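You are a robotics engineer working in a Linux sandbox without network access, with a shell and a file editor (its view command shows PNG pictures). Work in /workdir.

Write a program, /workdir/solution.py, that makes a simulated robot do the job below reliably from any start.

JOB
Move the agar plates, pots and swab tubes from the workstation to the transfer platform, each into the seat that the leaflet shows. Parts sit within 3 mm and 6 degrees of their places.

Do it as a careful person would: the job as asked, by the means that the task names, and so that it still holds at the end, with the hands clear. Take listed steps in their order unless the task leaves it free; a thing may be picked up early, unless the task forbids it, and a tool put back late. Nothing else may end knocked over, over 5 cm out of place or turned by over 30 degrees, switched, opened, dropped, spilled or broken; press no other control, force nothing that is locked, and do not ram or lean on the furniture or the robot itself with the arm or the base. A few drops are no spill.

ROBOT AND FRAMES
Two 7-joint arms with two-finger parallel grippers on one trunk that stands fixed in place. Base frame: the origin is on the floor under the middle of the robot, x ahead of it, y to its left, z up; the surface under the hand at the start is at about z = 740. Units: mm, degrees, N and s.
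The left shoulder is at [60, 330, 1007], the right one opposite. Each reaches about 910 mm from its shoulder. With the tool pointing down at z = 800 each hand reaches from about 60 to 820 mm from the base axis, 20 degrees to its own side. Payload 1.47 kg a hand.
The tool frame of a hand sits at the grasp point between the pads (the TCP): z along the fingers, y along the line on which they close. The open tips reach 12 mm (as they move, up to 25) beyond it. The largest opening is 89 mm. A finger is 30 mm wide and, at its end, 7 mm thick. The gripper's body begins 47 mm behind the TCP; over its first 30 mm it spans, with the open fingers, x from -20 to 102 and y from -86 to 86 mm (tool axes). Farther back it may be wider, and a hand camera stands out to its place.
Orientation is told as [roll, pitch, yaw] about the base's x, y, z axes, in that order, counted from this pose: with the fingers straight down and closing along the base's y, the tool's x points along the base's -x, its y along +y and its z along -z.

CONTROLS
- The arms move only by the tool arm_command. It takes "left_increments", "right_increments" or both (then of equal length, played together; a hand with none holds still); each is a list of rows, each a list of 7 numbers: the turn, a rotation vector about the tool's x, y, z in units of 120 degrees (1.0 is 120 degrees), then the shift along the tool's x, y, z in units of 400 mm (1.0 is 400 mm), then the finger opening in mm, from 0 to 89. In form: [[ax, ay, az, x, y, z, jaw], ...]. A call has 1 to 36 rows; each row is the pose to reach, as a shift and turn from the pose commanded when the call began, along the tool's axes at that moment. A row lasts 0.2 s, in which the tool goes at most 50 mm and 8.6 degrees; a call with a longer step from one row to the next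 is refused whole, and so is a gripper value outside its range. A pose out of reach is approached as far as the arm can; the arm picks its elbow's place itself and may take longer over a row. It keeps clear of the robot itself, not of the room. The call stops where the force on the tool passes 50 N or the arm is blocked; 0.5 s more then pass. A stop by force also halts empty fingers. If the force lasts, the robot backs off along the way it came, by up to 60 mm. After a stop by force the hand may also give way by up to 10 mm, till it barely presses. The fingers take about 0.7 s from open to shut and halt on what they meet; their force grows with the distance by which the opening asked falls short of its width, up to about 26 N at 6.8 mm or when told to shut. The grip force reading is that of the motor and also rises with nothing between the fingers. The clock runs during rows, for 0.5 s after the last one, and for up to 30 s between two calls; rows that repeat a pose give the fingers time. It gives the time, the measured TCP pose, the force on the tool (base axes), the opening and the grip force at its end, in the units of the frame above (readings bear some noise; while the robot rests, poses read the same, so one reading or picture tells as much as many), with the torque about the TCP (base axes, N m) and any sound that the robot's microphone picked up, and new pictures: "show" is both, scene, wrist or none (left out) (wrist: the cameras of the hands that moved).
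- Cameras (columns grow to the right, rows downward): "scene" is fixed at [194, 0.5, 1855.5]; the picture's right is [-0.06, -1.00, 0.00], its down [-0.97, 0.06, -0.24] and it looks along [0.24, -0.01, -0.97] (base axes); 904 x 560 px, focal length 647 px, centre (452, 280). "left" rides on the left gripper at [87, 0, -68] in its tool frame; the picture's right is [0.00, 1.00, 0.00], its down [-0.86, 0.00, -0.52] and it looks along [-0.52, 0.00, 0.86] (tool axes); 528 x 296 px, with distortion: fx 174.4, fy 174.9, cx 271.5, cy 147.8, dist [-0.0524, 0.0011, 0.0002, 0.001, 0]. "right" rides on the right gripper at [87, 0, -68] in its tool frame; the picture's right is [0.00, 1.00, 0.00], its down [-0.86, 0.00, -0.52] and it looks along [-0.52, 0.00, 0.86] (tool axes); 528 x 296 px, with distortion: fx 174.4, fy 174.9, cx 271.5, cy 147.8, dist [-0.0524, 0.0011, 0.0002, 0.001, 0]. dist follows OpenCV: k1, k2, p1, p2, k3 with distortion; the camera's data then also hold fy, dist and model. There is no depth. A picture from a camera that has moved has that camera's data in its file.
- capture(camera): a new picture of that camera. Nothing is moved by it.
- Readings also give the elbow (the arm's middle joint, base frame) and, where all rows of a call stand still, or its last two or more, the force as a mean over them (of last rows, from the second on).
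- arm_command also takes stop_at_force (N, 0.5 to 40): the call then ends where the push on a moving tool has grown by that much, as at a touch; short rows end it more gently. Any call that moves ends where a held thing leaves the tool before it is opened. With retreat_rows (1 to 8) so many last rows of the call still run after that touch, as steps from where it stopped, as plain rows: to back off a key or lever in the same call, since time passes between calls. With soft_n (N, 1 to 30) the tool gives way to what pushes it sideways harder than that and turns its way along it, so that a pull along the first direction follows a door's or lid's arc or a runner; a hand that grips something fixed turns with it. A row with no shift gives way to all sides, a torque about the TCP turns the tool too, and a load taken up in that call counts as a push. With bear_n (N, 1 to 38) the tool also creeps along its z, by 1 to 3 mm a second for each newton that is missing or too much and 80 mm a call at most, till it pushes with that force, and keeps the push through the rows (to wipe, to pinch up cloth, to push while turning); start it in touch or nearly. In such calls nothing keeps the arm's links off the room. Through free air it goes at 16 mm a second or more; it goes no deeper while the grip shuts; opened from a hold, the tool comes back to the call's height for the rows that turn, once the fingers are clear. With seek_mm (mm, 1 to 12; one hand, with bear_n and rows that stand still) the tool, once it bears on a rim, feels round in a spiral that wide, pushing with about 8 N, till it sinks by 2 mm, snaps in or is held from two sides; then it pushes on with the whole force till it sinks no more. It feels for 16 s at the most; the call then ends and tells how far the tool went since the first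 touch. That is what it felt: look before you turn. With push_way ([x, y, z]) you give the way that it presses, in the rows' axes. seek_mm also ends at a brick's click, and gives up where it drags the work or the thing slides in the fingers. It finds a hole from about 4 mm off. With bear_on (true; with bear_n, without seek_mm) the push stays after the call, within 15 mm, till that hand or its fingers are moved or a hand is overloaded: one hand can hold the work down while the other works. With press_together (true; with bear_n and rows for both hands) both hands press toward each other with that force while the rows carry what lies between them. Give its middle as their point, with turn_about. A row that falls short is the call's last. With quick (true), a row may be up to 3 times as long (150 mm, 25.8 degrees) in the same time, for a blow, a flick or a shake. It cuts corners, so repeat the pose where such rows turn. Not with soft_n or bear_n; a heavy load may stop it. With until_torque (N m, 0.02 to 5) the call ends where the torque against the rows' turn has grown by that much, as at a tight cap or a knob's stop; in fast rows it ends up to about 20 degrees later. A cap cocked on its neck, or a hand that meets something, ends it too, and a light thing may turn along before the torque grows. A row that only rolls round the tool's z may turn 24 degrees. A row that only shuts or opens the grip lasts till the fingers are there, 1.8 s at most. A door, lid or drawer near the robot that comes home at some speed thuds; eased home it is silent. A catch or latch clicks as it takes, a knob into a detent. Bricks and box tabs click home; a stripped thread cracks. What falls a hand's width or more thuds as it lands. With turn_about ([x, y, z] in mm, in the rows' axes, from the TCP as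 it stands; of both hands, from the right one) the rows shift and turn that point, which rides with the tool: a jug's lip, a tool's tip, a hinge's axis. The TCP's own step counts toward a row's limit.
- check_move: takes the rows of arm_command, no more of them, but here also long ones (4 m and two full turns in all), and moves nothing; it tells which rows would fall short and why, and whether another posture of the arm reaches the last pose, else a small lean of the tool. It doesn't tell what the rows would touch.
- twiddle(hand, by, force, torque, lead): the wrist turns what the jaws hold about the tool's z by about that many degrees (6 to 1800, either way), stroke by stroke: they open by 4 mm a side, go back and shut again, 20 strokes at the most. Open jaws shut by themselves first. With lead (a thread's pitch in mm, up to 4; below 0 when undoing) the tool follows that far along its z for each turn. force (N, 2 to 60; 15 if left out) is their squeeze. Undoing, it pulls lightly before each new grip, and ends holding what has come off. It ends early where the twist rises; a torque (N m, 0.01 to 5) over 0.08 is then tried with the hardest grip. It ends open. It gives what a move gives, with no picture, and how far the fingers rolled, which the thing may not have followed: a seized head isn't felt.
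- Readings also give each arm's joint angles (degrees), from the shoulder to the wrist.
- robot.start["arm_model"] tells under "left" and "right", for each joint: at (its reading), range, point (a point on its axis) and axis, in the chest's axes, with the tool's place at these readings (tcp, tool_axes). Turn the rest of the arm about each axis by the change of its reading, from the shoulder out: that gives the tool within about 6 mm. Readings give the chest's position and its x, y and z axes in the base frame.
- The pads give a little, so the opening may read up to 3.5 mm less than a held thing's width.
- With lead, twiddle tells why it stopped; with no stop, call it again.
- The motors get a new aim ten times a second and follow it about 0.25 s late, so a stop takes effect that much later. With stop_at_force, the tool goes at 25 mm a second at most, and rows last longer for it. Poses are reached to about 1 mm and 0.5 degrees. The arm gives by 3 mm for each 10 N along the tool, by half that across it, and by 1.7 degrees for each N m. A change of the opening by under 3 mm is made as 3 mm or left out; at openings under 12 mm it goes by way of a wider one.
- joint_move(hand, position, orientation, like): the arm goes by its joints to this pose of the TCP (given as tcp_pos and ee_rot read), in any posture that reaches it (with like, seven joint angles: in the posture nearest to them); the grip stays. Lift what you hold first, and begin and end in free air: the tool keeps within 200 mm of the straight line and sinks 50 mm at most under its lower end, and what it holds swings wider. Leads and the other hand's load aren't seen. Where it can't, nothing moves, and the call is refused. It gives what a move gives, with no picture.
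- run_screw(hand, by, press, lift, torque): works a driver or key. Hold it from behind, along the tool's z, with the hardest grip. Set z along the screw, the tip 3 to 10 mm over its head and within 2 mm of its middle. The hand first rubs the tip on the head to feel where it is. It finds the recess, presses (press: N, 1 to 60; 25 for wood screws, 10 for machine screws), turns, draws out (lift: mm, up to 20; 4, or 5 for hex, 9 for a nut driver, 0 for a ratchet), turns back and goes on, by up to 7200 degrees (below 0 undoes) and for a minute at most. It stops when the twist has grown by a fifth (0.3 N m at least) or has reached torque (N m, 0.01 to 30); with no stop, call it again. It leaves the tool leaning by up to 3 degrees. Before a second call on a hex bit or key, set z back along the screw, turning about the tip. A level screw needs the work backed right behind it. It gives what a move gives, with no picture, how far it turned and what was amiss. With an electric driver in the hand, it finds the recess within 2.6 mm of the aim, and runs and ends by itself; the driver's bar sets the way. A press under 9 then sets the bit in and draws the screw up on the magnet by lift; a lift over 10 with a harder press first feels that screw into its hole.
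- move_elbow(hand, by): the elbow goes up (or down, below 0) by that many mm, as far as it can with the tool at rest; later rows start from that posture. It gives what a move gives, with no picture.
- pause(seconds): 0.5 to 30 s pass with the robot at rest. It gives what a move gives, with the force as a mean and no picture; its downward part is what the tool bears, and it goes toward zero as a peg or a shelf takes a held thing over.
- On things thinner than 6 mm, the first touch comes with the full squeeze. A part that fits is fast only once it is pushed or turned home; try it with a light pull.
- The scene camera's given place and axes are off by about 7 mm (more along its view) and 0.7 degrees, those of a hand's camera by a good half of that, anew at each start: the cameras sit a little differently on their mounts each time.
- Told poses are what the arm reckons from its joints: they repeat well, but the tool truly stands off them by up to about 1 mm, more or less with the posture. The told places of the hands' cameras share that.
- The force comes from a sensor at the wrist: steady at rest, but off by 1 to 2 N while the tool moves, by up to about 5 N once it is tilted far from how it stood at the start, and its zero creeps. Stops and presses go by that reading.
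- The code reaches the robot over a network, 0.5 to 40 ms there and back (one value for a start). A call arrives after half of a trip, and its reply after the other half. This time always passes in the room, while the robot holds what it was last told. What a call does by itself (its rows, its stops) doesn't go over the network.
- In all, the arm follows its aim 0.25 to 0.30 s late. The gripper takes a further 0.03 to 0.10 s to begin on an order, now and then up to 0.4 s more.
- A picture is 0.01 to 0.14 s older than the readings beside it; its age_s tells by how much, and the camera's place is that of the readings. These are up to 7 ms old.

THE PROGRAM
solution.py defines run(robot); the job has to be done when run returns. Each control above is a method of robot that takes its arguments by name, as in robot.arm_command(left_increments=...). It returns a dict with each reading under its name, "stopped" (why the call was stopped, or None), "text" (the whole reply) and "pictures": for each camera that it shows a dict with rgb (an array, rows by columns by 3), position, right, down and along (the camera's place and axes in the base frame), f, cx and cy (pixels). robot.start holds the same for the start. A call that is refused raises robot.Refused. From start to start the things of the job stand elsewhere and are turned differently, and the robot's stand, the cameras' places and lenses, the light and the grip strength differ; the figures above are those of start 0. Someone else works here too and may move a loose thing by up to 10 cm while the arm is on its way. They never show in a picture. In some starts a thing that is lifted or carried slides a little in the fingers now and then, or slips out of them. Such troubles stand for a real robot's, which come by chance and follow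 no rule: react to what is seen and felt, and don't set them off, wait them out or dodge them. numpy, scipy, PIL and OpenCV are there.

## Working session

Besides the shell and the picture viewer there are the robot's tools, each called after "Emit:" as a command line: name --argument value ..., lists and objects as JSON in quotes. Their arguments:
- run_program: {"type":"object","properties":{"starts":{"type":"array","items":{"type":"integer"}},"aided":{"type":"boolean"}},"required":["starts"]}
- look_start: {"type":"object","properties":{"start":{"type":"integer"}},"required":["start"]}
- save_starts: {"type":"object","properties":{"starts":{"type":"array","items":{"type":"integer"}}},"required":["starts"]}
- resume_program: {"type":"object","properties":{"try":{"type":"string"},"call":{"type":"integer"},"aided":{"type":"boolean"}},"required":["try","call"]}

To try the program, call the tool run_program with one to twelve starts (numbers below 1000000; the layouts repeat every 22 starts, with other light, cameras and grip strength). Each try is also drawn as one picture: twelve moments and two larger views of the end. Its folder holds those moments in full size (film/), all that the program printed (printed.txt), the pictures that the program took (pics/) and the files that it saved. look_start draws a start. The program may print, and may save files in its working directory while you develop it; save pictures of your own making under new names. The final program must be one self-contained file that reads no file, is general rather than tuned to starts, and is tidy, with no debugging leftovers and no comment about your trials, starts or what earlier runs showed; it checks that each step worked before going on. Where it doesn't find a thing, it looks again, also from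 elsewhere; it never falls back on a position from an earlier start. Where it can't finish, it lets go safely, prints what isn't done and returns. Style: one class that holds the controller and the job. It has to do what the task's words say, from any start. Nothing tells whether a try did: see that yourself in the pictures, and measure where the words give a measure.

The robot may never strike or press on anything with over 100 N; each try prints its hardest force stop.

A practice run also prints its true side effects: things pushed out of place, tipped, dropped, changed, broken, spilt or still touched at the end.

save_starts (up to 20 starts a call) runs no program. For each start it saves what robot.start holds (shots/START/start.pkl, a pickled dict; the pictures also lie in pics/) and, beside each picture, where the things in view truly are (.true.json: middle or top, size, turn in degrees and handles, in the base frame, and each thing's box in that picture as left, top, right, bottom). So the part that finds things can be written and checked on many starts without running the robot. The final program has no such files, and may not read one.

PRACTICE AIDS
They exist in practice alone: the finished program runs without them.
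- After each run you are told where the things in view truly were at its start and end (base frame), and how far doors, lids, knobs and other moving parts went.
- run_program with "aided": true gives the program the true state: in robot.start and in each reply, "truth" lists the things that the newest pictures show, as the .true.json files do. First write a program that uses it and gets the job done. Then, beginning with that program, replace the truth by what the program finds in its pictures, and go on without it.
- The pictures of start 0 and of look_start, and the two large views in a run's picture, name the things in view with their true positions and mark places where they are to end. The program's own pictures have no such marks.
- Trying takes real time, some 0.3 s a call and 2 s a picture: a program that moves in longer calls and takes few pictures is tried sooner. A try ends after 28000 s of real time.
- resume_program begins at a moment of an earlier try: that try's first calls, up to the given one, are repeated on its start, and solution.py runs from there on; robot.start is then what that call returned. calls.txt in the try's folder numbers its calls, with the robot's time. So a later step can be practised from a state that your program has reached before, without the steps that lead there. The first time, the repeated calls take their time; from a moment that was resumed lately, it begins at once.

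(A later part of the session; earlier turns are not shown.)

```bash
cd /workdir; wc -l src/cell.py; sed -n 1,330p src/cell.py
```

```text
1806 src/cell.py
"""Load the transfer platform with agar plates, pots and swab tubes as its leaflet shows.

Both hand cameras are calibrated on the platform, the seats are read from the leaflet's plan, and
the parts are found by their colours. Each part is then taken with a grasp that is checked against
a model of the room, lowered into its seat by feel and checked by sight. A part that one arm cannot
seat in one go is first set down where the other can take it. Units: mm, degrees and N.
"""
from functools import cache
from itertools import permutations, product
from types import SimpleNamespace as Record

import cv2
import numpy as np
from scipy.spatial.transform import Rotation

HANDS = ("right", "left")
UP = np.array([0.0, 0.0, 1.0])
TOOL_DOWN = np.diag([-1.0, 1.0, -1.0])
WIDE_OPEN = 89.0

# The platform. Its frame lies on the table under the middle of the plate row, x toward its back.
FLOOR = 52.0
DECK = ((-45, 120), (-165, 165), (46, FLOOR))
NAME_PLATE = ((-45, -43), (-100, 100), (22, 46))
LEG_ROOM = ((-45, 120), (-165, 165), (0, 46))
PLATE_ROW = ((-44, 40.2), (-163.7, 163.7), (FLOOR, 56))
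POT_BLOCK = ((56, 118.4), (-32.2, 162), (FLOOR, 66))
TUBE_BLOCK = ((56, 118.4), (-162.8, -34), (FLOOR, 79.8))
SIDE_WALL = ((-600, 600), (-900, -440), (0, 900))

# The parts, measured from their feet, in the order of the leaflet's steps. The mark is the coloured
# cylinder (radius, from, to) and the filling is another with its colour. Grips are (height, width)
# with the usual one first, the sprawl is how far from under its mark a leaning part may touch, the
# slope is that of a lying one, the lanes are where it may be carried past the platform (their x), and
# the seats run from left to right.
KINDS = (
    Record(name="agar plate", radius=28.5, height=16.0, mark=(26.0, 11.0, 11.6), filling=None,
           sprawl=27.0, slope=0.0, grips=((12, 57),), lean=25, bore=28.3, depth=4.0,
           lanes=(), colours=("brown", "red", "yellow", "purple"),
           seats=((0, 117), (0, 39), (0, -39), (0, -117))),
    Record(name="pot", radius=21.0, height=71.0, mark=(20.9, 56.8, 70.6),
           filling=("tan", (16.5, 2.0, 34.0)), sprawl=36.0, slope=4.0,
           grips=((64, 42), (36, 37), (12, 37)), lean=45, bore=18.4, depth=14.0, lanes=(-150, -100),
           colours=("green", "orange", "blue"), seats=((87, 126), (87, 63), (87, 0))),
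    Record(name="swab tube", radius=7.5, height=85.0, mark=(7.3, 66.0, 85.0),
           filling=("straw", (4.7, 3.0, 26.0)), sprawl=7.0, slope=1.0,
           grips=((76, 15), (42, 13), (14, 13)), lean=62, bore=7.0, depth=27.8, lanes=(-15, -150),
           colours=("pink", "black", "green"), seats=((87, -55), (87, -95), (87, -135))),
)
PLATE, POT, TUBE = KINDS

# Colours as shares of the table's brightness, with the range of their saturation.
COLOURS = {
    "brown": ((0.54, 0.43, 0.38), 0.10, 0.36), "red": ((0.72, 0.35, 0.34), 0.22, 1),
    "yellow": ((1.17, 1.05, 0.53), 0.25, 0.66), "purple": ((0.73, 0.50, 0.79), 0.15, 1),
    "green": ((0.38, 0.84, 0.50), 0.15, 1), "orange": ((1.30, 0.68, 0.34), 0.36, 1),
    "blue": ((0.38, 0.62, 1.11), 0.25, 1), "pink": ((1.28, 0.76, 0.98), 0.12, 1),
    "black": ((0.30, 0.30, 0.30), 0, 0.3), "amber": ((1.30, 1.01, 0.17), 0.6, 1),
    "tan": ((0.90, 0.72, 0.46), 0.1, 0.6), "straw": ((0.94, 0.94, 0.87), 0, 0.25),
}
# How far a hue may stray: little, unless nothing else on the bench is near it.
LEEWAY = dict.fromkeys(COLOURS, 12) | {"green": 35, "blue": 22, "purple": 22, "pink": 20}
# A plate's frosted underside is less saturated than this.
PALE = {"brown": 0.125, "red": 0.34, "yellow": 0.4, "purple": 0.22}
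TABLE_TINT = np.array([0.96, 1.02, 1.02])

# The leaflet leans back from its lower edge and bears the platform's plan to scale.
SHEET_SIZE, SHEET_LEAN = (420.0, 305.0), 29.3
PLAN_SCALE, PLAN_ORIGIN = 0.373, (133.2, 55.0)
INKS = {
    "brown": (0.43, 0.32, 0.25), "red": (0.67, 0.23, 0.22), "yellow": (0.88, 0.72, 0.21),
    "purple": (0.35, 0.25, 0.45), "green": (0.29, 0.48, 0.25), "orange": (0.97, 0.47, 0.23),
    "blue": (0.28, 0.41, 0.69), "pink": (0.86, 0.54, 0.56), "black": (0.28, 0.23, 0.17),
}

# The workstation, in the frame of its tube rack.
MAT = ((-251, 34), (-80, 190), (0, 6))
RACK = ((-18, 18), (-66, 66), (0, 32))
RACK_PITCH = 45.0
SWAB_BOX_HEIGHT = 80.0

# Where parts are looked for, and where one may be set down on its way.
BENCH = ((180, 1050), (-750, 650))
STAGING = tuple(product(range(350, 531, 30), range(-240, 151, 30)))

# The angles between the tool and the axis of a part that stands, of one that lies and is to stand,
# and of one that is only to be laid elsewhere.
LEANS = (0, 15, 25, 35, 45, 55, 62)
LYING_LEANS = (60, 68, 52)
SHIFTING_LEANS = (90, -90, 115, -65, 65, -115, 135, -45, 45)

# How high the foot of a part is carried in its lane.
LANE_HEIGHT = 98.0

# A plate that lies upside down is turned by this angle and let go with its foot this high.
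FLIP, FLIP_HEIGHT = 112.0, 47.0

# How far the upper arm may roll before the elbow is brought back on top, and the room (mm) that is
# left for the elbow to stray sideways.
MOST_SWIVEL, ELBOW_PLAY = 12.0, 80.0
MOVES_PER_PART, IMPASSES_PER_PART = 14, 2
ROUNDS = 3

ANGLES = np.linspace(0, 2 * np.pi, 32, endpoint=False)
RING = np.column_stack([np.cos(ANGLES), np.sin(ANGLES), 0 * ANGLES])
SPHERE = np.vstack([Rotation.from_euler("yz", [tilt, turn], degrees=True).apply(UP)
                    for tilt in range(5, 180, 5)
                    for turn in np.arange(0, 360, 5 / np.sin(np.radians(tilt)))])
ZOOM = 2


class Setback(Exception):
    """A step did not work out; the job goes on from what is seen next."""


class Refusal(Setback):
    """The robot refused a move."""


class Impasse(Setback):
    """A part was not found, or no way to take it."""


class Loader:
    """The controller and the job."""

    def __init__(self, robot):
        self.robot = robot
        self.state = robot.start
        self.jaw = dict.fromkeys(HANDS, WIDE_OPEN)
        self.mount = {hand: np.zeros(6) for hand in HANDS}
        self.arms = {hand: self.arm_geometry(hand) for hand in HANDS}
        self.white = {hand: self.table_white(robot.start["pictures"][hand]) for hand in HANDS}
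        self.table = 740.0
        self.platform = self.leaflet = self.rack = self.swab_box = None
        self.parts = []
        self.load = None
        self.parked = set()
        self.seater = "right"
        self.overview = []

    # ---------------------------------------------------------------- geometry

    @staticmethod
    def unit(vector):
        return vector / (np.linalg.norm(vector, axis=-1, keepdims=True) + 1e-12)

    @staticmethod
    def turn(axes, angles):
        return Rotation.from_euler(axes, angles, degrees=True).as_matrix()

    @staticmethod
    def angle(a, b, about=None):
        """The angle between directions; it has a sign if the axis that it turns about is given."""
        cross = np.cross(a, b)
        sine = np.linalg.norm(cross, axis=-1) if about is None else (cross * about).sum(-1)
        return np.degrees(np.arctan2(sine, (a * b).sum(-1)))

    def attitude(self, lean, heading):
        """Tool axes with a level closing line; a positive lean lifts the camera's side."""
        return self.turn("yz", [lean, heading]) @ TOOL_DOWN

    @staticmethod
    def frame_along(axis):
        """The least rotation that takes the vertical onto the axis."""
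        x, y, z = axis
        k = 1 / (1 + z)
        return np.array([[1 - k * x * x, -k * x * y, x], [-k * x * y, 1 - k * y * y, y], [-x, -y, z]])

    def placed(self, place, points):
        """Base coordinates of points given in the frame (x, y, z, yaw) of a fixture."""
        return np.asarray(points, float) @ self.turn("z", place[3]).T + place[:3]

    def within(self, place, points):
        return (np.asarray(points, float) - place[:3]) @ self.turn("z", place[3])

    def cylinder(self, foot, axis, radius, heights):
        ring = RING @ self.frame_along(axis if axis[2] >= 0 else -axis).T * radius
        return np.vstack([foot + axis * height + ring for height in heights])

    @staticmethod
    def on_sheet(right, up):
        """Points of the leaflet's face in the leaflet's frame."""
        right, up = np.broadcast_arrays(right, up)
        lean = np.radians(SHEET_LEAN)
        return np.stack([up * np.sin(lean), -right, up * np.cos(lean)], -1)

    def on_plan(self, points):
        """Where the leaflet draws points of the platform."""
        points = np.asarray(points, float)
        return self.on_sheet(PLAN_ORIGIN[0] - PLAN_SCALE * points[..., 1],
                             PLAN_ORIGIN[1] + PLAN_SCALE * points[..., 0])

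    @staticmethod
    def solve(misfit, start, prior, spread, scale, noise, rounds):
        """Robust least squares with a Gaussian prior; a spread of zero holds a value fixed."""
        x, spread = np.array(start, float), np.asarray(spread, float)
        free = np.flatnonzero(spread)
        for _ in range(rounds):
            errors = misfit(x)
            slope = np.column_stack([(misfit(x + 0.01 * np.eye(len(x))[i]) - errors) / 0.01
                                     for i in free])
            weighted = slope.T / (1 + (errors / scale) ** 2) / noise ** 2
            stiffness = spread[free] ** -2.0
            x[free] -= np.linalg.solve(weighted @ slope + np.diag(stiffness),
                                       weighted @ errors + stiffness * (x - prior)[free])
        return x

    # ---------------------------------------------------------------- the robot and the room

    def arm_geometry(self, hand):
        model = self.robot.start["arm_model"][hand]
        points, axes = np.array(model["point"]), np.array(model["axis"])
        shoulder, elbow, wrist = points[[1, 3, 5]]
        to_tool, along = model["tcp"] - wrist, np.array(model["tool_axes"])[2]
        crook, bend = self.angle(np.array([elbow - shoulder, wrist - elbow]), axes[[2, 4]])
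        return Record(shoulder=shoulder + self.robot.start["chest position"],
                      upper=np.linalg.norm(elbow - shoulder), fore=np.linalg.norm(wrist - elbow),
                      crook=min(crook, 180 - crook), bend=np.radians(min(bend, 180 - bend)),
                      tool=abs(to_tool @ along), offset=np.linalg.norm(np.cross(to_tool, along)))

    def posture(self, hand, places, axes):
        """The elbow-up postures for many tool poses, and whether the arm can take them."""
        arm, along = self.arms[hand], axes[:, :, 2]
        hub = places - arm.tool * along - arm.shoulder
        hinge = np.cross(UP, self.unit(hub * [1, 1, 0]))
        for _ in range(10):
            hinge = self.unit(hinge - along * (hinge * along).sum(1, keepdims=True))
            crank = np.cross(along, hinge)
            wrist = hub - arm.offset * crank
            span = np.linalg.norm(wrist, axis=1)
            out = self.unit(wrist * [1, 1, 0])
            side = np.cross(UP, out)
            cosine = (arm.fore ** 2 + span ** 2 - arm.upper ** 2) / (2 * arm.fore * span)
            slope = (np.arcsin(wrist[:, 2] / span) - np.arccos(np.clip(cosine, -1, 1)))[:, None]
            forearm = out * np.cos(slope - arm.bend) + UP * np.sin(slope - arm.bend)
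            cross = np.cross(forearm, along)
            cross *= np.where((cross * side).sum(1, keepdims=True) < 0, -1, 1)
            hinge = hinge + self.unit(cross + 0.03 * side)
        hinge = self.unit(hinge)
        slack = arm.upper + arm.fore - span
        elbow = wrist - arm.fore * (out * np.cos(slope) + UP * np.sin(slope))
        pitch = self.angle(UP, elbow, side) - arm.crook
        twist, roll = self.angle(side, hinge, forearm), self.angle(crank, axes[:, :, 0], along)
        flex, sense = self.angle(forearm, along, hinge), 1 if hand == "right" else -1
        joints = np.column_stack([sense * np.degrees(np.arctan2(out[:, 1], out[:, 0])), pitch,
                                  0 * pitch, self.angle(UP, forearm, side) % 360 - pitch,
                                  sense * twist, flex, sense * roll])
        bent = (np.cross(forearm, along) * side).sum(1) > 0.1
        return Record(wrist=wrist + arm.shoulder, elbow=elbow + arm.shoulder, forearm=forearm,
                      side=side, hinge=hinge, span=span, slack=slack, twist=abs(twist), flex=flex,
                      joints=joints, ok=(slack > 2.5) & (abs(roll) < 163) & (abs(twist) < 75) & bent)

    @staticmethod
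    def fingertip(width):
        """How far the fingertips reach beyond the TCP at this opening."""
        return np.sqrt(55.0 ** 2 - (width / 2 - 9) ** 2) - 29.4

    def hand_pieces(self, width):
        """Points on the convex pieces of the hand, in tool axes; the finger blades come first."""
        tip, gap = self.fingertip(width), width / 2
        finger = [((-15, 15, gap, gap + 7, tip), (-15, 15, gap, gap + 11, tip - 36)),
                  ((-15, 15, gap, gap + 15, tip - 36), (-13, 13, gap + 3, gap + 41, tip - 60)),
                  ((-13, 13, gap + 3, gap + 41, tip - 66), (-12, 12, 20, 58, -97))]
        body = [((-20, 20, -50, 50, -47), (-38, 38, -44, 44, -150)),
                ((76, 104, -15, 15, -58), (76, 112, -15, 15, -100)),
                ((76, 90, -6, 6, -82), (32, 46, -6, 6, -122)),
                ((-64, -36, -25, 25, -78), (-64, -36, -25, 25, -120))]
        pieces = []
        for (near, far), signs in [(f, (1, -1)) for f in finger] + [(b, (1,)) for b in body]:
            near, far = np.array(near, float), np.array(far, float)
            sizes = (far[1] - far[0], far[3] - far[2], near[4] - far[4])
            a, b, c = np.meshgrid(*[np.linspace(0, 1, int(size / 14) + 2) for size in sizes])
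            skin = (a % 1 == 0) | (b % 1 == 0) | (c == 0)
            a, b, ends = a[skin], b[skin], near + (far - near) * c[skin, None]
            points = np.column_stack([ends[:, 0] + (ends[:, 1] - ends[:, 0]) * a,
                                      ends[:, 2] + (ends[:, 3] - ends[:, 2]) * b, ends[:, 4]])
            pieces += [points * [1, sign, 1] for sign in signs]
        return pieces

    def hand_balls(self, width, load=None):
        """The hand, with what it holds, as centres in tool axes and radii."""
        pieces = self.hand_pieces(width)
        radii = [np.full(len(piece), 0.0 if i < 2 else 3.0) for i, piece in enumerate(pieces)]
        pieces.append(np.outer([-165, -195, -225, -255], UP))
        radii.append(np.full(4, 48.0))
        if load:
            kind = load.part.kind
            heights = np.linspace(0, kind.height, int(kind.height / 20) + 2)
            pieces.append(np.vstack([self.cylinder(load.foot, load.axis, radius, heights)[::3]
                                     for radius in (kind.radius, kind.radius / 2)]))
            radii.append(np.zeros(len(pieces[-1])))
        return np.vstack(pieces), np.concatenate(radii)

    def block(self, place, spans):
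        spans = np.array(spans, float)
        return Record(centre=self.placed(place, spans.mean(1)), axes=self.turn("z", place[3]),
                      half=np.ptp(spans, axis=1) / 2, round=False, top=place[2] + spans[2, 1])

    def solid(self, part):
        kind = part.kind
        centre = part.foot + part.axis * kind.height / 2
        rise = kind.height / 2 * abs(part.axis[2]) + kind.radius * np.hypot(*part.axis[:2])
        return Record(centre=centre, axes=self.frame_along(part.axis), round=True,
                      half=np.array([kind.radius, kind.height / 2]), top=centre[2] + rise)

    def scenery(self, but=()):
        """All known solids on the table except the named parts."""
        solids = []
        if self.platform is not None:
            solids += [self.block(self.platform, spans)
                       for spans in (DECK, NAME_PLATE, PLATE_ROW, POT_BLOCK, TUBE_BLOCK)]
        if self.rack is not None:
            solids += [self.block(self.rack, spans) for spans in (MAT, RACK)]
        if self.swab_box:
            solids.append(self.swab_box)
        if self.leaflet is not None:
            width, length = SHEET_SIZE
            middle, top = self.placed(self.leaflet, self.on_sheet(0, np.array([0.5, 1]) * length))
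            axes = self.turn("yz", [SHEET_LEAN, self.leaflet[3]])
            solids.append(Record(centre=middle, axes=axes, round=False, top=top[2],
                                 half=np.array([4, width / 2 + 2, length / 2 + 2])))
            solids.append(self.block(self.leaflet, ((105, 195), (-width / 2, width / 2), (0, 170))))
        return solids + [self.solid(part) for part in self.parts if part.foot is not None
                         and part.name not in but and not (self.load and part is self.load.part)]

    def obstacles(self, but=(), other_hand=None):
        """All that an arm keeps clear of, the table first; the other arm counts if it is given."""
        solids = [self.block(np.array([0, 0, self.table, 0]), ((0, 2000), (-2000, 2000), (-99, 0)))]
        solids += self.scenery(but)
```

```bash
cd /workdir; sed -n 330,760p src/cell.py
```

```text
        solids += self.scenery(but)
        if self.platform is not None:
            solids += [self.block(self.platform, spans) for spans in (LEG_ROOM, SIDE_WALL)]
        if other_hand is not None:
            solids.append(Record(centre=other_hand + 150 * UP, axes=np.eye(3), round=True,
                                 half=np.array([115, 180]), top=other_hand[2] + 330))
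        return solids

    @staticmethod
    def distance(solid, points):
        local = (points - solid.centre) @ solid.axes
        if solid.round:
            local = np.column_stack([np.hypot(local[:, 0], local[:, 1]), local[:, 2]])
        excess = np.abs(local) - solid.half
        return np.linalg.norm(np.maximum(excess, 0), axis=1) + np.minimum(excess.max(1), 0)

    def clearance(self, hand, places, axes, balls, solids, enough=30.0):
        """The least gap between the arm and the solids over these poses; -99 if out of reach.

        A tightly folded arm swings its elbow about, so that counts as a small gap too.
        """
        arm = self.posture(hand, places, axes)
        if not arm.ok.all():
            return -99.0
        links = [arm.elbow + ELBOW_PLAY * arm.side, arm.elbow - ELBOW_PLAY * arm.side,
                 arm.wrist + 45 * arm.hinge, arm.wrist - 45 * arm.hinge,
                 (arm.wrist + places - 170 * axes[:, :, 2]) / 2]
        links += [arm.wrist - back * arm.forearm for back in (70, 130, 190, 250)]
        points = np.vstack([(balls[0] @ axes.transpose(0, 2, 1) + places[:, None]).reshape(-1, 3),
                            *links])
        radii = np.concatenate([np.tile(balls[1], len(places)),
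                                np.repeat([90, 90, 50, 50, 48, 60, 60, 60, 60], len(places))])
        lowest, gap = points[:, 2] - radii, min(enough, (arm.span.min() - 190) / 3.2)
        for solid in solids:
            near = lowest < solid.top + gap
            if near.any():
                gap = min(gap, (self.distance(solid, points[near]) - radii[near]).min())
        return gap

    # ---------------------------------------------------------------- motion

    def pose(self, hand):
        return (np.array(self.state[hand + "_tcp_pos"]),
                self.turn("xyz", self.state[hand + "_ee_rot"]) @ TOOL_DOWN)

    @staticmethod
    def other(hand):
        return HANDS[hand == "right"]

    def parking(self, hand):
        return self.arms[hand].shoulder + [230, 60 if hand == "left" else -60, -20]

    def bearing(self, hand, place):
        offset = place - self.arms[hand].shoulder
        return np.degrees(np.arctan2(offset[1], offset[0]))

    def polar(self, hand, place, axes):
        """Bearing, radius and height about the shoulder; roll, lean and heading off the bearing."""
        roll, lean, heading = Rotation.from_matrix(axes @ TOOL_DOWN).as_euler("xyz", degrees=True)
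        bearing = self.bearing(hand, place)
        radius = np.linalg.norm((place - self.arms[hand].shoulder)[:2])
        return np.array([bearing, radius, place[2], roll, lean, (heading - bearing) % 360])

    def polar_now(self, hand):
        """As polar, with the heading on the side of the last joint's stop where that joint is."""
        now = self.polar(hand, *self.pose(hand))
        by_joint = 180 + self.state[hand + "_joint angles"][6] * (1 if hand == "left" else -1)
        now[5] += 360 * round((by_joint - now[5]) / 360)
        return now

    def sweep(self, hand, corners, share=1.0):
        """Poses a share of a row apart on a path that runs straight in polar terms."""
        rows = []
        for a, b in zip(corners, corners[1:]):
            change = b - a
            length = np.linalg.norm([np.radians(change[0]) * max(a[1], b[1]), *change[1:3]])
            spin = np.hypot(abs(change[0] + change[5]) + abs(change[3]), change[4])
            count = int(np.ceil(max(length / 42, spin / 7.8, 1e-3) / share))
            rows += [a + change * (i + 1) / count for i in range(count)]
        bearing, radius, height, roll, lean, heading = np.array(rows).T
        x, y, _ = self.arms[hand].shoulder
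        places = np.column_stack([x + radius * np.cos(np.radians(bearing)),
                                  y + radius * np.sin(np.radians(bearing)), height])
        angles = np.column_stack([roll, lean, bearing + heading])
        return places, self.turn("xyz", angles) @ TOOL_DOWN

    def route(self, hand, start, goal, balls, solids, load):
        """The lowest clear way up, across and down between two polar poses, or None."""
        def gap(*corners):
            return self.clearance(hand, *self.sweep(hand, [corners[0], *corners], 0.5), balls, solids)

        def drop(corner):
            axes = self.sweep(hand, [corner, corner])[1][0]
            return -((balls[0] @ axes.T)[:, 2] - balls[1]).min()

        @cache
        def above(which, height, margin):
            end = (start, goal)[which]
            least = min(gap(end), margin) - 2
            for inward, aside, extra in product((0, 40, 100, 200), (0, 3, -3), (0, 20)):
                corner = end + [aside, -inward, max(height - end[2], 0) + extra, 0, 0, 0]
                corner[5] = np.clip(corner[5], 22, 338)
                if gap(corner) > margin and gap(end, corner) > least:
                    return corner
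            return None

        if gap(goal) < 0:
            return None
        unknown = not self.parts or any(part.foot is None for part in self.parts)
        lowest = self.table + max(drop(start), drop(goal)) + (
            160 if unknown else 35 if load else 90)
        for crossing in self.crossings(hand, start, goal, load):
            for margin, plumb, rise in product((24, 12), (False, True), (0, 20, 40, 60, 85, 120, 200)):
                a, b = (above(end, lowest + rise, margin) for end in (0, 1))
                if a is None or b is None:
                    continue
                inner = np.array([a, b])
                if crossing is not None:
                    inner = a + (b - a) * np.array([[0.35], [0.85]])
                    inner[:, :2] = crossing[:, :2]
                    inner[:, 2] = np.minimum(inner[:, 2], crossing[:, 2])
                inner[:, 3:5] *= not plumb
                corners = [a, b] if np.array_equal(inner, [a, b]) else [a, *inner, b]
                if gap(*corners) > margin:
                    return [start, *corners, goal]
        return None

    def crossings(self, hand, start, goal, load):
        """Ways across, best first; None is the direct one.

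        Each has two points, as bearing, radius and greatest height. Between places at the back, a
        load keeps low in a lane where it could be got at if it fell.
        """
        places, axes = (poses[[0, -1]] for poses in self.sweep(hand, [start, start, goal]))
        if load and self.within(self.platform, places)[:, 0].min() > PLATE_ROW[0][1]:
            sides = np.clip(self.within(self.platform, places)[:, 1], -150, 150)
            height = LANE_HEIGHT - (axes[1] @ load.foot)[2]
            for lane in load.part.kind.lanes:
                points = self.placed(self.platform, [(lane, y, height) for y in sides])
                yield np.array([self.polar(hand, point, TOOL_DOWN)[:3] for point in points])
        yield None
        yield np.array([(end[0], min(end[1], 480), np.inf) for end in (start, goal)])

    def rows(self, hand, origin, places, axes):
        turns = Rotation.from_matrix(origin[1].T @ axes).as_rotvec(degrees=True) / 120
        shifts = (places - origin[0]) @ origin[1] / 400
        return np.column_stack([turns, shifts, np.full(len(places), self.jaw[hand])]).tolist()

    def play(self, hand, places, axes, settle=0, **options):
        """Run through the poses. Tells whether the call was stopped."""
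        index = np.r_[:len(places), [len(places) - 1] * settle].astype(int)
        origin = self.pose(hand)
        self.parked.discard(hand)
        for piece in np.array_split(index, -(-len(index) // 36)):
            rows = self.rows(hand, origin, places[piece], axes[piece])
            self.command(self.robot.arm_command, **{hand + "_increments": rows}, **options)
            if self.state["stopped"]:
                return True
            origin = places[piece[-1]], axes[piece[-1]]
        return False

    def command(self, control, **arguments):
        """Call a control. A refusal is a setback, and so is a lost load."""
        try:
            self.state = control(**arguments)
        except self.robot.Refused as refusal:
            raise Refusal(f"a move was refused ({refusal})") from refusal
        load = self.load
        if load and (self.state[load.hand + "_width"] < load.width - 6
                     or "left the tool" in (self.state["stopped"] or "")):
            self.load, load.part.dropped = None, True
            self.lose(load.part, self.pose(load.hand)[0])
            raise Setback(f"the {load.part.name} slipped out of the fingers")

    def slide(self, hand, place, axes=None, step=40.0, **options):
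        """Go straight to a pose. Tells whether the call was stopped."""
        start, start_axes = self.pose(hand)
        turn = Rotation.from_matrix(start_axes.T @ (start_axes if axes is None else axes))
        count = int(np.ceil(max(np.linalg.norm(place - start) / step,
                                np.degrees(turn.magnitude()) / 7.8, 1e-3)))
        shares = np.arange(1, count + 1)[:, None] / count
        return self.play(hand, start + (place - start) * shares,
                         start_axes @ Rotation.from_rotvec(turn.as_rotvec() * shares).as_matrix(),
                         **options)

    def lower(self, hand, place, axes, force=4.0):
        """Come over the place, then sink to it until something is felt. Tells whether it was."""
        start = self.pose(hand)[0]
        offset = np.linalg.norm((place - start)[:2])
        if offset > 2.5:
            self.slide(hand, np.r_[place[:2], start[2]], axes)
            start = self.pose(hand)[0]
        count = max(2, int(np.ceil(abs(start[2] - place[2]) / 4)))
        places = np.tile(place, (count, 1))
        places[:, 2] = np.linspace(start[2], place[2], count + 1)[1:]
        return self.play(hand, places, np.tile(axes, (count, 1, 1)), stop_at_force=force)

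    def set_jaw(self, hand, width):
        self.jaw[hand] = float(np.clip(width, 0, WIDE_OPEN))
        self.slide(hand, self.pose(hand)[0], settle=2)

    def straighten(self, hand):
        """Bring an elbow that has swivelled back on top, while the tool stays in its pose."""
        place, axes = self.pose(hand)
        arm = self.posture(hand, place[None], axes[None])
        if abs(self.state[hand + "_joint angles"][2]) > MOST_SWIVEL:
            try:
                self.command(self.robot.joint_move, hand=hand, position=place.tolist(),
                             orientation=self.state[hand + "_ee_rot"], like=arm.joints[0].tolist())
            except Refusal:
                return

    def glide(self, hand, corners):
        """Follow a path through free air, in stages between which the elbow is seen to.

        The arm swivels its elbow in place of turning its shoulder or twisting its forearm, so the
        stages are short where those joints have far to go.
        """
        places, axes = self.sweep(hand, [corners[0], *corners])
        joints = self.posture(hand, places, axes).joints
        strain = np.abs(np.diff(joints[:, [0, 4, 6]], axis=0)) @ [0.3, 1, 0.25] + 0.2
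        stages = np.r_[-1, (np.cumsum(strain) - strain / 2) // MOST_SWIVEL]
        for stage in np.unique(stages[1:]):
            if self.play(hand, places[stages == stage], axes[stages == stage]):
                raise Setback(f"the {hand} hand was held up")
            self.straighten(hand)

    def reach(self, hand, place, axes, width=None):
        """Go up, across and down to a pose."""
        self.straighten(hand)
        widest = max(self.state[hand + "_width"], width or 0)
        corners = self.route(hand, self.polar_now(hand), self.polar(hand, place, axes),
                             self.hand_balls(widest, self.load),
                             self.obstacles(other_hand=self.pose(self.other(hand))[0]), self.load)
        if corners is None:
            raise Setback(f"the {hand} hand finds no clear way")
        if corners[1][2] > corners[0][2] + 1 and (width or self.load):
            self.glide(hand, corners[:2])
            corners[:2] = [self.polar_now(hand)]
        if width:
            self.jaw[hand] = min(width, WIDE_OPEN)
        self.glide(hand, corners)
        if np.linalg.norm(self.pose(hand)[0] - place) > 8:
            raise Setback(f"the {hand} hand did not get where it should")

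    def park(self, hand):
        if hand not in self.parked:
            place, heading = self.parking(hand), 90 if self.polar_now(hand)[5] < 180 else 270
            self.reach(hand, place, self.attitude(0, self.bearing(hand, place) + heading))
            self.parked.add(hand)

    def travel(self, hand, place, axes, width=None):
        """Go to a pose in free air, with the other arm out of the way."""
        self.park(self.other(hand))
        self.reach(hand, place, axes, width)

    # ---------------------------------------------------------------- pictures

    def camera(self, view, mount=None):
        """The camera's true place and axes: those that were told, corrected for its mount."""
        if mount is None:
            return view.camera
        return (view.place + view.axes @ mount[:3],
                view.axes @ Rotation.from_rotvec(mount[3:], degrees=True).as_matrix())

    def project(self, view, points, mount=None):
        """Pixels of points; those well outside the field of view land outside the picture."""
        place, axes = self.camera(view, mount)
        local = (points - place) @ axes
        depth = np.maximum(local[..., 2], 1e-3)
        x, y = local[..., 0] / depth, local[..., 1] / depth
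        shrink = np.minimum(1, 2.4 / np.maximum(np.hypot(x, y), 1e-9))
        x, y = x * shrink, y * shrink
        k1, k2, p1, p2, k3 = view.dist
        r2 = x * x + y * y
        gain = 1 + r2 * (k1 + r2 * (k2 + r2 * k3))
        bent = np.stack([x * gain + 2 * p1 * x * y + p2 * (r2 + 2 * x * x),
                         y * gain + 2 * p2 * x * y + p1 * (r2 + 2 * y * y)], -1)
        return bent * view.lens[[0, 1], [0, 1]] + view.lens[:2, 2]

    def rays(self, view, pixels):
        flat = cv2.undistortPoints(np.array(pixels, float).reshape(-1, 1, 2), view.lens, view.dist)
        return self.unit(np.insert(flat[:, 0], 2, 1, axis=1) @ view.camera[1].T)

    def at_height(self, view, pixels, height):
        place, rays = view.camera[0], self.rays(view, pixels)
        return place + rays * (height - place[2]) / np.minimum(rays[:, 2:], -0.02)

    @staticmethod
    def sample(image, pixels):
        flat = pixels.reshape(-1, pixels.shape[-2], 2).astype(np.float32)
        values = cv2.remap(image, flat, None, cv2.INTER_LINEAR, borderMode=cv2.BORDER_REPLICATE)
        return values.reshape(pixels.shape[:-1] + image.shape[2:])

    def shown(self, view, pixels):
        """Which pixels lie in the picture and clear of the hand."""
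        return self.sample(view.free, pixels) > 0.99

    def as_view(self, picture, hand=None):
        axes = np.column_stack([picture["right"], picture["down"], picture["along"]])
        lens = np.array([[picture["f"], 0, picture["cx"]],
                         [0, picture.get("fy", picture["f"]), picture["cy"]], [0, 0, 1]])
        place, axes = np.array(picture["position"], float), Rotation.from_matrix(axes).as_matrix()
        return Record(hand=hand, place=place, axes=axes, camera=(place, axes), lens=lens,
                      dist=np.array(picture.get("dist", np.zeros(5)), float))

    def table_white(self, picture):
        """The camera's reading for a neutral grey as bright as the table in front of the robot."""
        grid = np.array(list(product(range(300, 480, 12), range(-300, 450, 12), [740])), float)
        x, y = self.project(self.as_view(picture), grid).round().astype(int).T
        height, width = picture["rgb"].shape[:2]
        inside = (x >= 0) & (x < width) & (y >= 0) & (y < 0.55 * height)
        return np.median(picture["rgb"][y[inside], x[inside]], axis=0) / TABLE_TINT

    def look(self, hand):
        picture = self.robot.capture(camera=hand)["pictures"][hand]
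        view = self.as_view(picture, hand)
        view.image = cv2.GaussianBlur((picture["rgb"] / self.white[hand]).astype(np.float32),
                                      (0, 0), 0.6)
        view.tool, view.width = self.pose(hand), self.state[hand + "_width"]
        self.prepare(view)
        return view

    def prepare(self, view):
        """Apply the camera's mount to a view and mask the hand in it."""
        hidden = np.zeros(view.image.shape[:2], np.uint8)
        place, axes = view.camera = self.camera(view, self.mount[view.hand])
        for piece in self.hand_pieces(view.width)[:7]:
            points = piece @ view.tool[1].T + view.tool[0]
            pixels = self.project(view, points[(points - place) @ axes[:, 2] > 12])
            cv2.fillConvexPoly(hidden, cv2.convexHull(pixels.round().astype(np.int32)), 1)
        hidden[[0, -1]] = hidden[:, [0, -1]] = 1
        size = 5 if self.mount[view.hand].any() else 15
        view.free = 1 - cv2.dilate(hidden, np.ones((size, size))).astype(np.float32)
        view.blobs, view.tints = {}, {}

    @staticmethod
    def chroma(rgb):
        """Hue and strength of colours as complex numbers."""
        rgb = np.asarray(rgb)
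        red, green, blue = rgb[..., 0], rgb[..., 1], rgb[..., 2]
        return red - (green + blue) / 2 + 0.866j * (green - blue)

    def saturation(self, rgb):
        return np.abs(self.chroma(rgb)) / (rgb.max(-1) + 0.04)

    def tint(self, view, colour):
        """How strongly each pixel shows a colour; other hues count as none of it."""
        if colour not in view.tints:
            usual, _, most = COLOURS[colour]
            if colour == "black":
                strength = 0.3 * np.maximum(0.65 - view.image.max(2), 0)
            else:
                turned = self.chroma(view.image) / self.chroma(usual) * abs(self.chroma(usual))
                stray = np.degrees(np.arctan2(np.abs(turned.imag) - 0.01, turned.real))
                strength = (np.maximum(turned.real, 0) * np.clip(2 - 2 * stray / LEEWAY[colour], 0, 1)
                            * (self.saturation(view.image) < most))
            view.tints[colour] = strength.astype(np.float32)
        return view.tints[colour]

    def blobs(self, view, colour, faint=False):
        """The patches of one colour, each with how far it extends in every direction."""
        if (colour, faint) in view.blobs:
            return view.blobs[colour, faint]
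        rgb, least, most = COLOURS[colour]
        least *= 0.4 if faint else 1
        value, saturation, free = view.image.max(2), self.saturation(view.image), view.free.copy()
        if colour == "black":
            dim = np.minimum(value, 0.7)
            around = (cv2.medianBlur((dim * 360).astype(np.uint8), 41) / 360 if faint else
                      cv2.morphologyEx(dim, cv2.MORPH_CLOSE, np.ones((41, 41))))
            score, floor = (around - value) / (around + 0.04) * free, 0.1 if faint else 0.25
        else:
            score, floor = self.tint(view, colour), max(0.025, 0.35 * least)
            alike = np.abs(np.angle(self.chroma(view.image) / self.chroma(rgb))) < 0.5
            rival = (alike & (saturation > most)).astype(np.uint8)
            free[cv2.dilate(cv2.erode(rival, np.ones((2, 2))), np.ones((7, 7))) > 0] = 0
        score = cv2.GaussianBlur(score.astype(np.float32), (0, 0), 0.5)
        crest = np.maximum(0.5 * cv2.dilate(score, np.ones((5, 5))), floor)
        fine = cv2.resize(score - crest, None, fx=ZOOM, fy=ZOOM, interpolation=cv2.INTER_LINEAR)
        mask = (fine > 0) & (cv2.resize(free, None, fx=ZOOM, fy=ZOOM) > 0.5)
        mask = cv2.morphologyEx(mask.astype(np.uint8), cv2.MORPH_OPEN, np.ones((3, 3)))
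        inner = cv2.erode(free, np.ones((3, 3)))
        found = []
        for contour in cv2.findContours(mask, cv2.RETR_EXTERNAL, cv2.CHAIN_APPROX_NONE)[0]:
            area = cv2.contourArea(contour) / ZOOM ** 2
            if area < 10:
                continue
            outline = (contour[:, 0] + 0.5) / ZOOM - 0.5
            along = outline @ RING[:, :2].T
            tips = outline[along.argmax(0)]
            middle = (outline.min(0) + outline.max(0)) / 2
            core = middle + (tips - middle) * np.array([0.25, 0.5, 0.75])[:, None, None]
            if (not least <= np.percentile(self.sample(saturation, core), 70) <= most
                    or colour == "black" and np.median(self.sample(value, core)) > 0.47):
                continue
            valid = self.sample(inner, tips) > 0.99
            if valid.mean() > 0.3:
                found.append(Record(view=view, outline=outline, middle=middle, area=area, valid=valid,
                                    whole=valid.mean(), extent=along.max(0) + 0.25 / ZOOM))
        view.blobs[colour, faint] = found
        return found

    def extent(self, view, points, mount=None):
        return (self.project(view, points, mount) @ RING[:, :2].T).max(0)

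    @staticmethod
    def compare(blob, expected):
        """How far a blob is shifted from expected extents, how much larger, and how far off in all."""
        design = np.column_stack([RING[:, :2], np.ones(len(RING))])[blob.valid]
        gaps = (blob.extent - expected)[blob.valid]
        *shift, growth = np.linalg.solve(design.T @ design + np.diag([0.01, 0.01, 2]), design.T @ gaps)
        return np.array(shift), growth, np.abs(gaps - design[:, :2] @ shift).mean()

    def hidden(self, view, points, solids):
        """Which points lie behind one of the solids."""
        sight = view.camera[0] - points
        steps = np.arange(6, min(400, np.linalg.norm(sight, axis=1).min()), 5)
        probes = (points[:, None] + self.unit(sight)[:, None] * steps[:, None]).reshape(-1, 3)
        blocked = np.zeros(len(probes), bool)
        for solid in solids:
            low = probes[:, 2] < solid.top + 1
            blocked[low] |= self.distance(solid, probes[low]) < 1.5
        return blocked.reshape(len(points), -1).any(1)

    def look_at(self, hand, target, distance, lean, heading):
        """A picture with the tool aimed at the target, or from as near as the arm gets; or None.

        The heading counts from the direction in which the arm stretches.
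        """
        self.park(self.other(hand))
```

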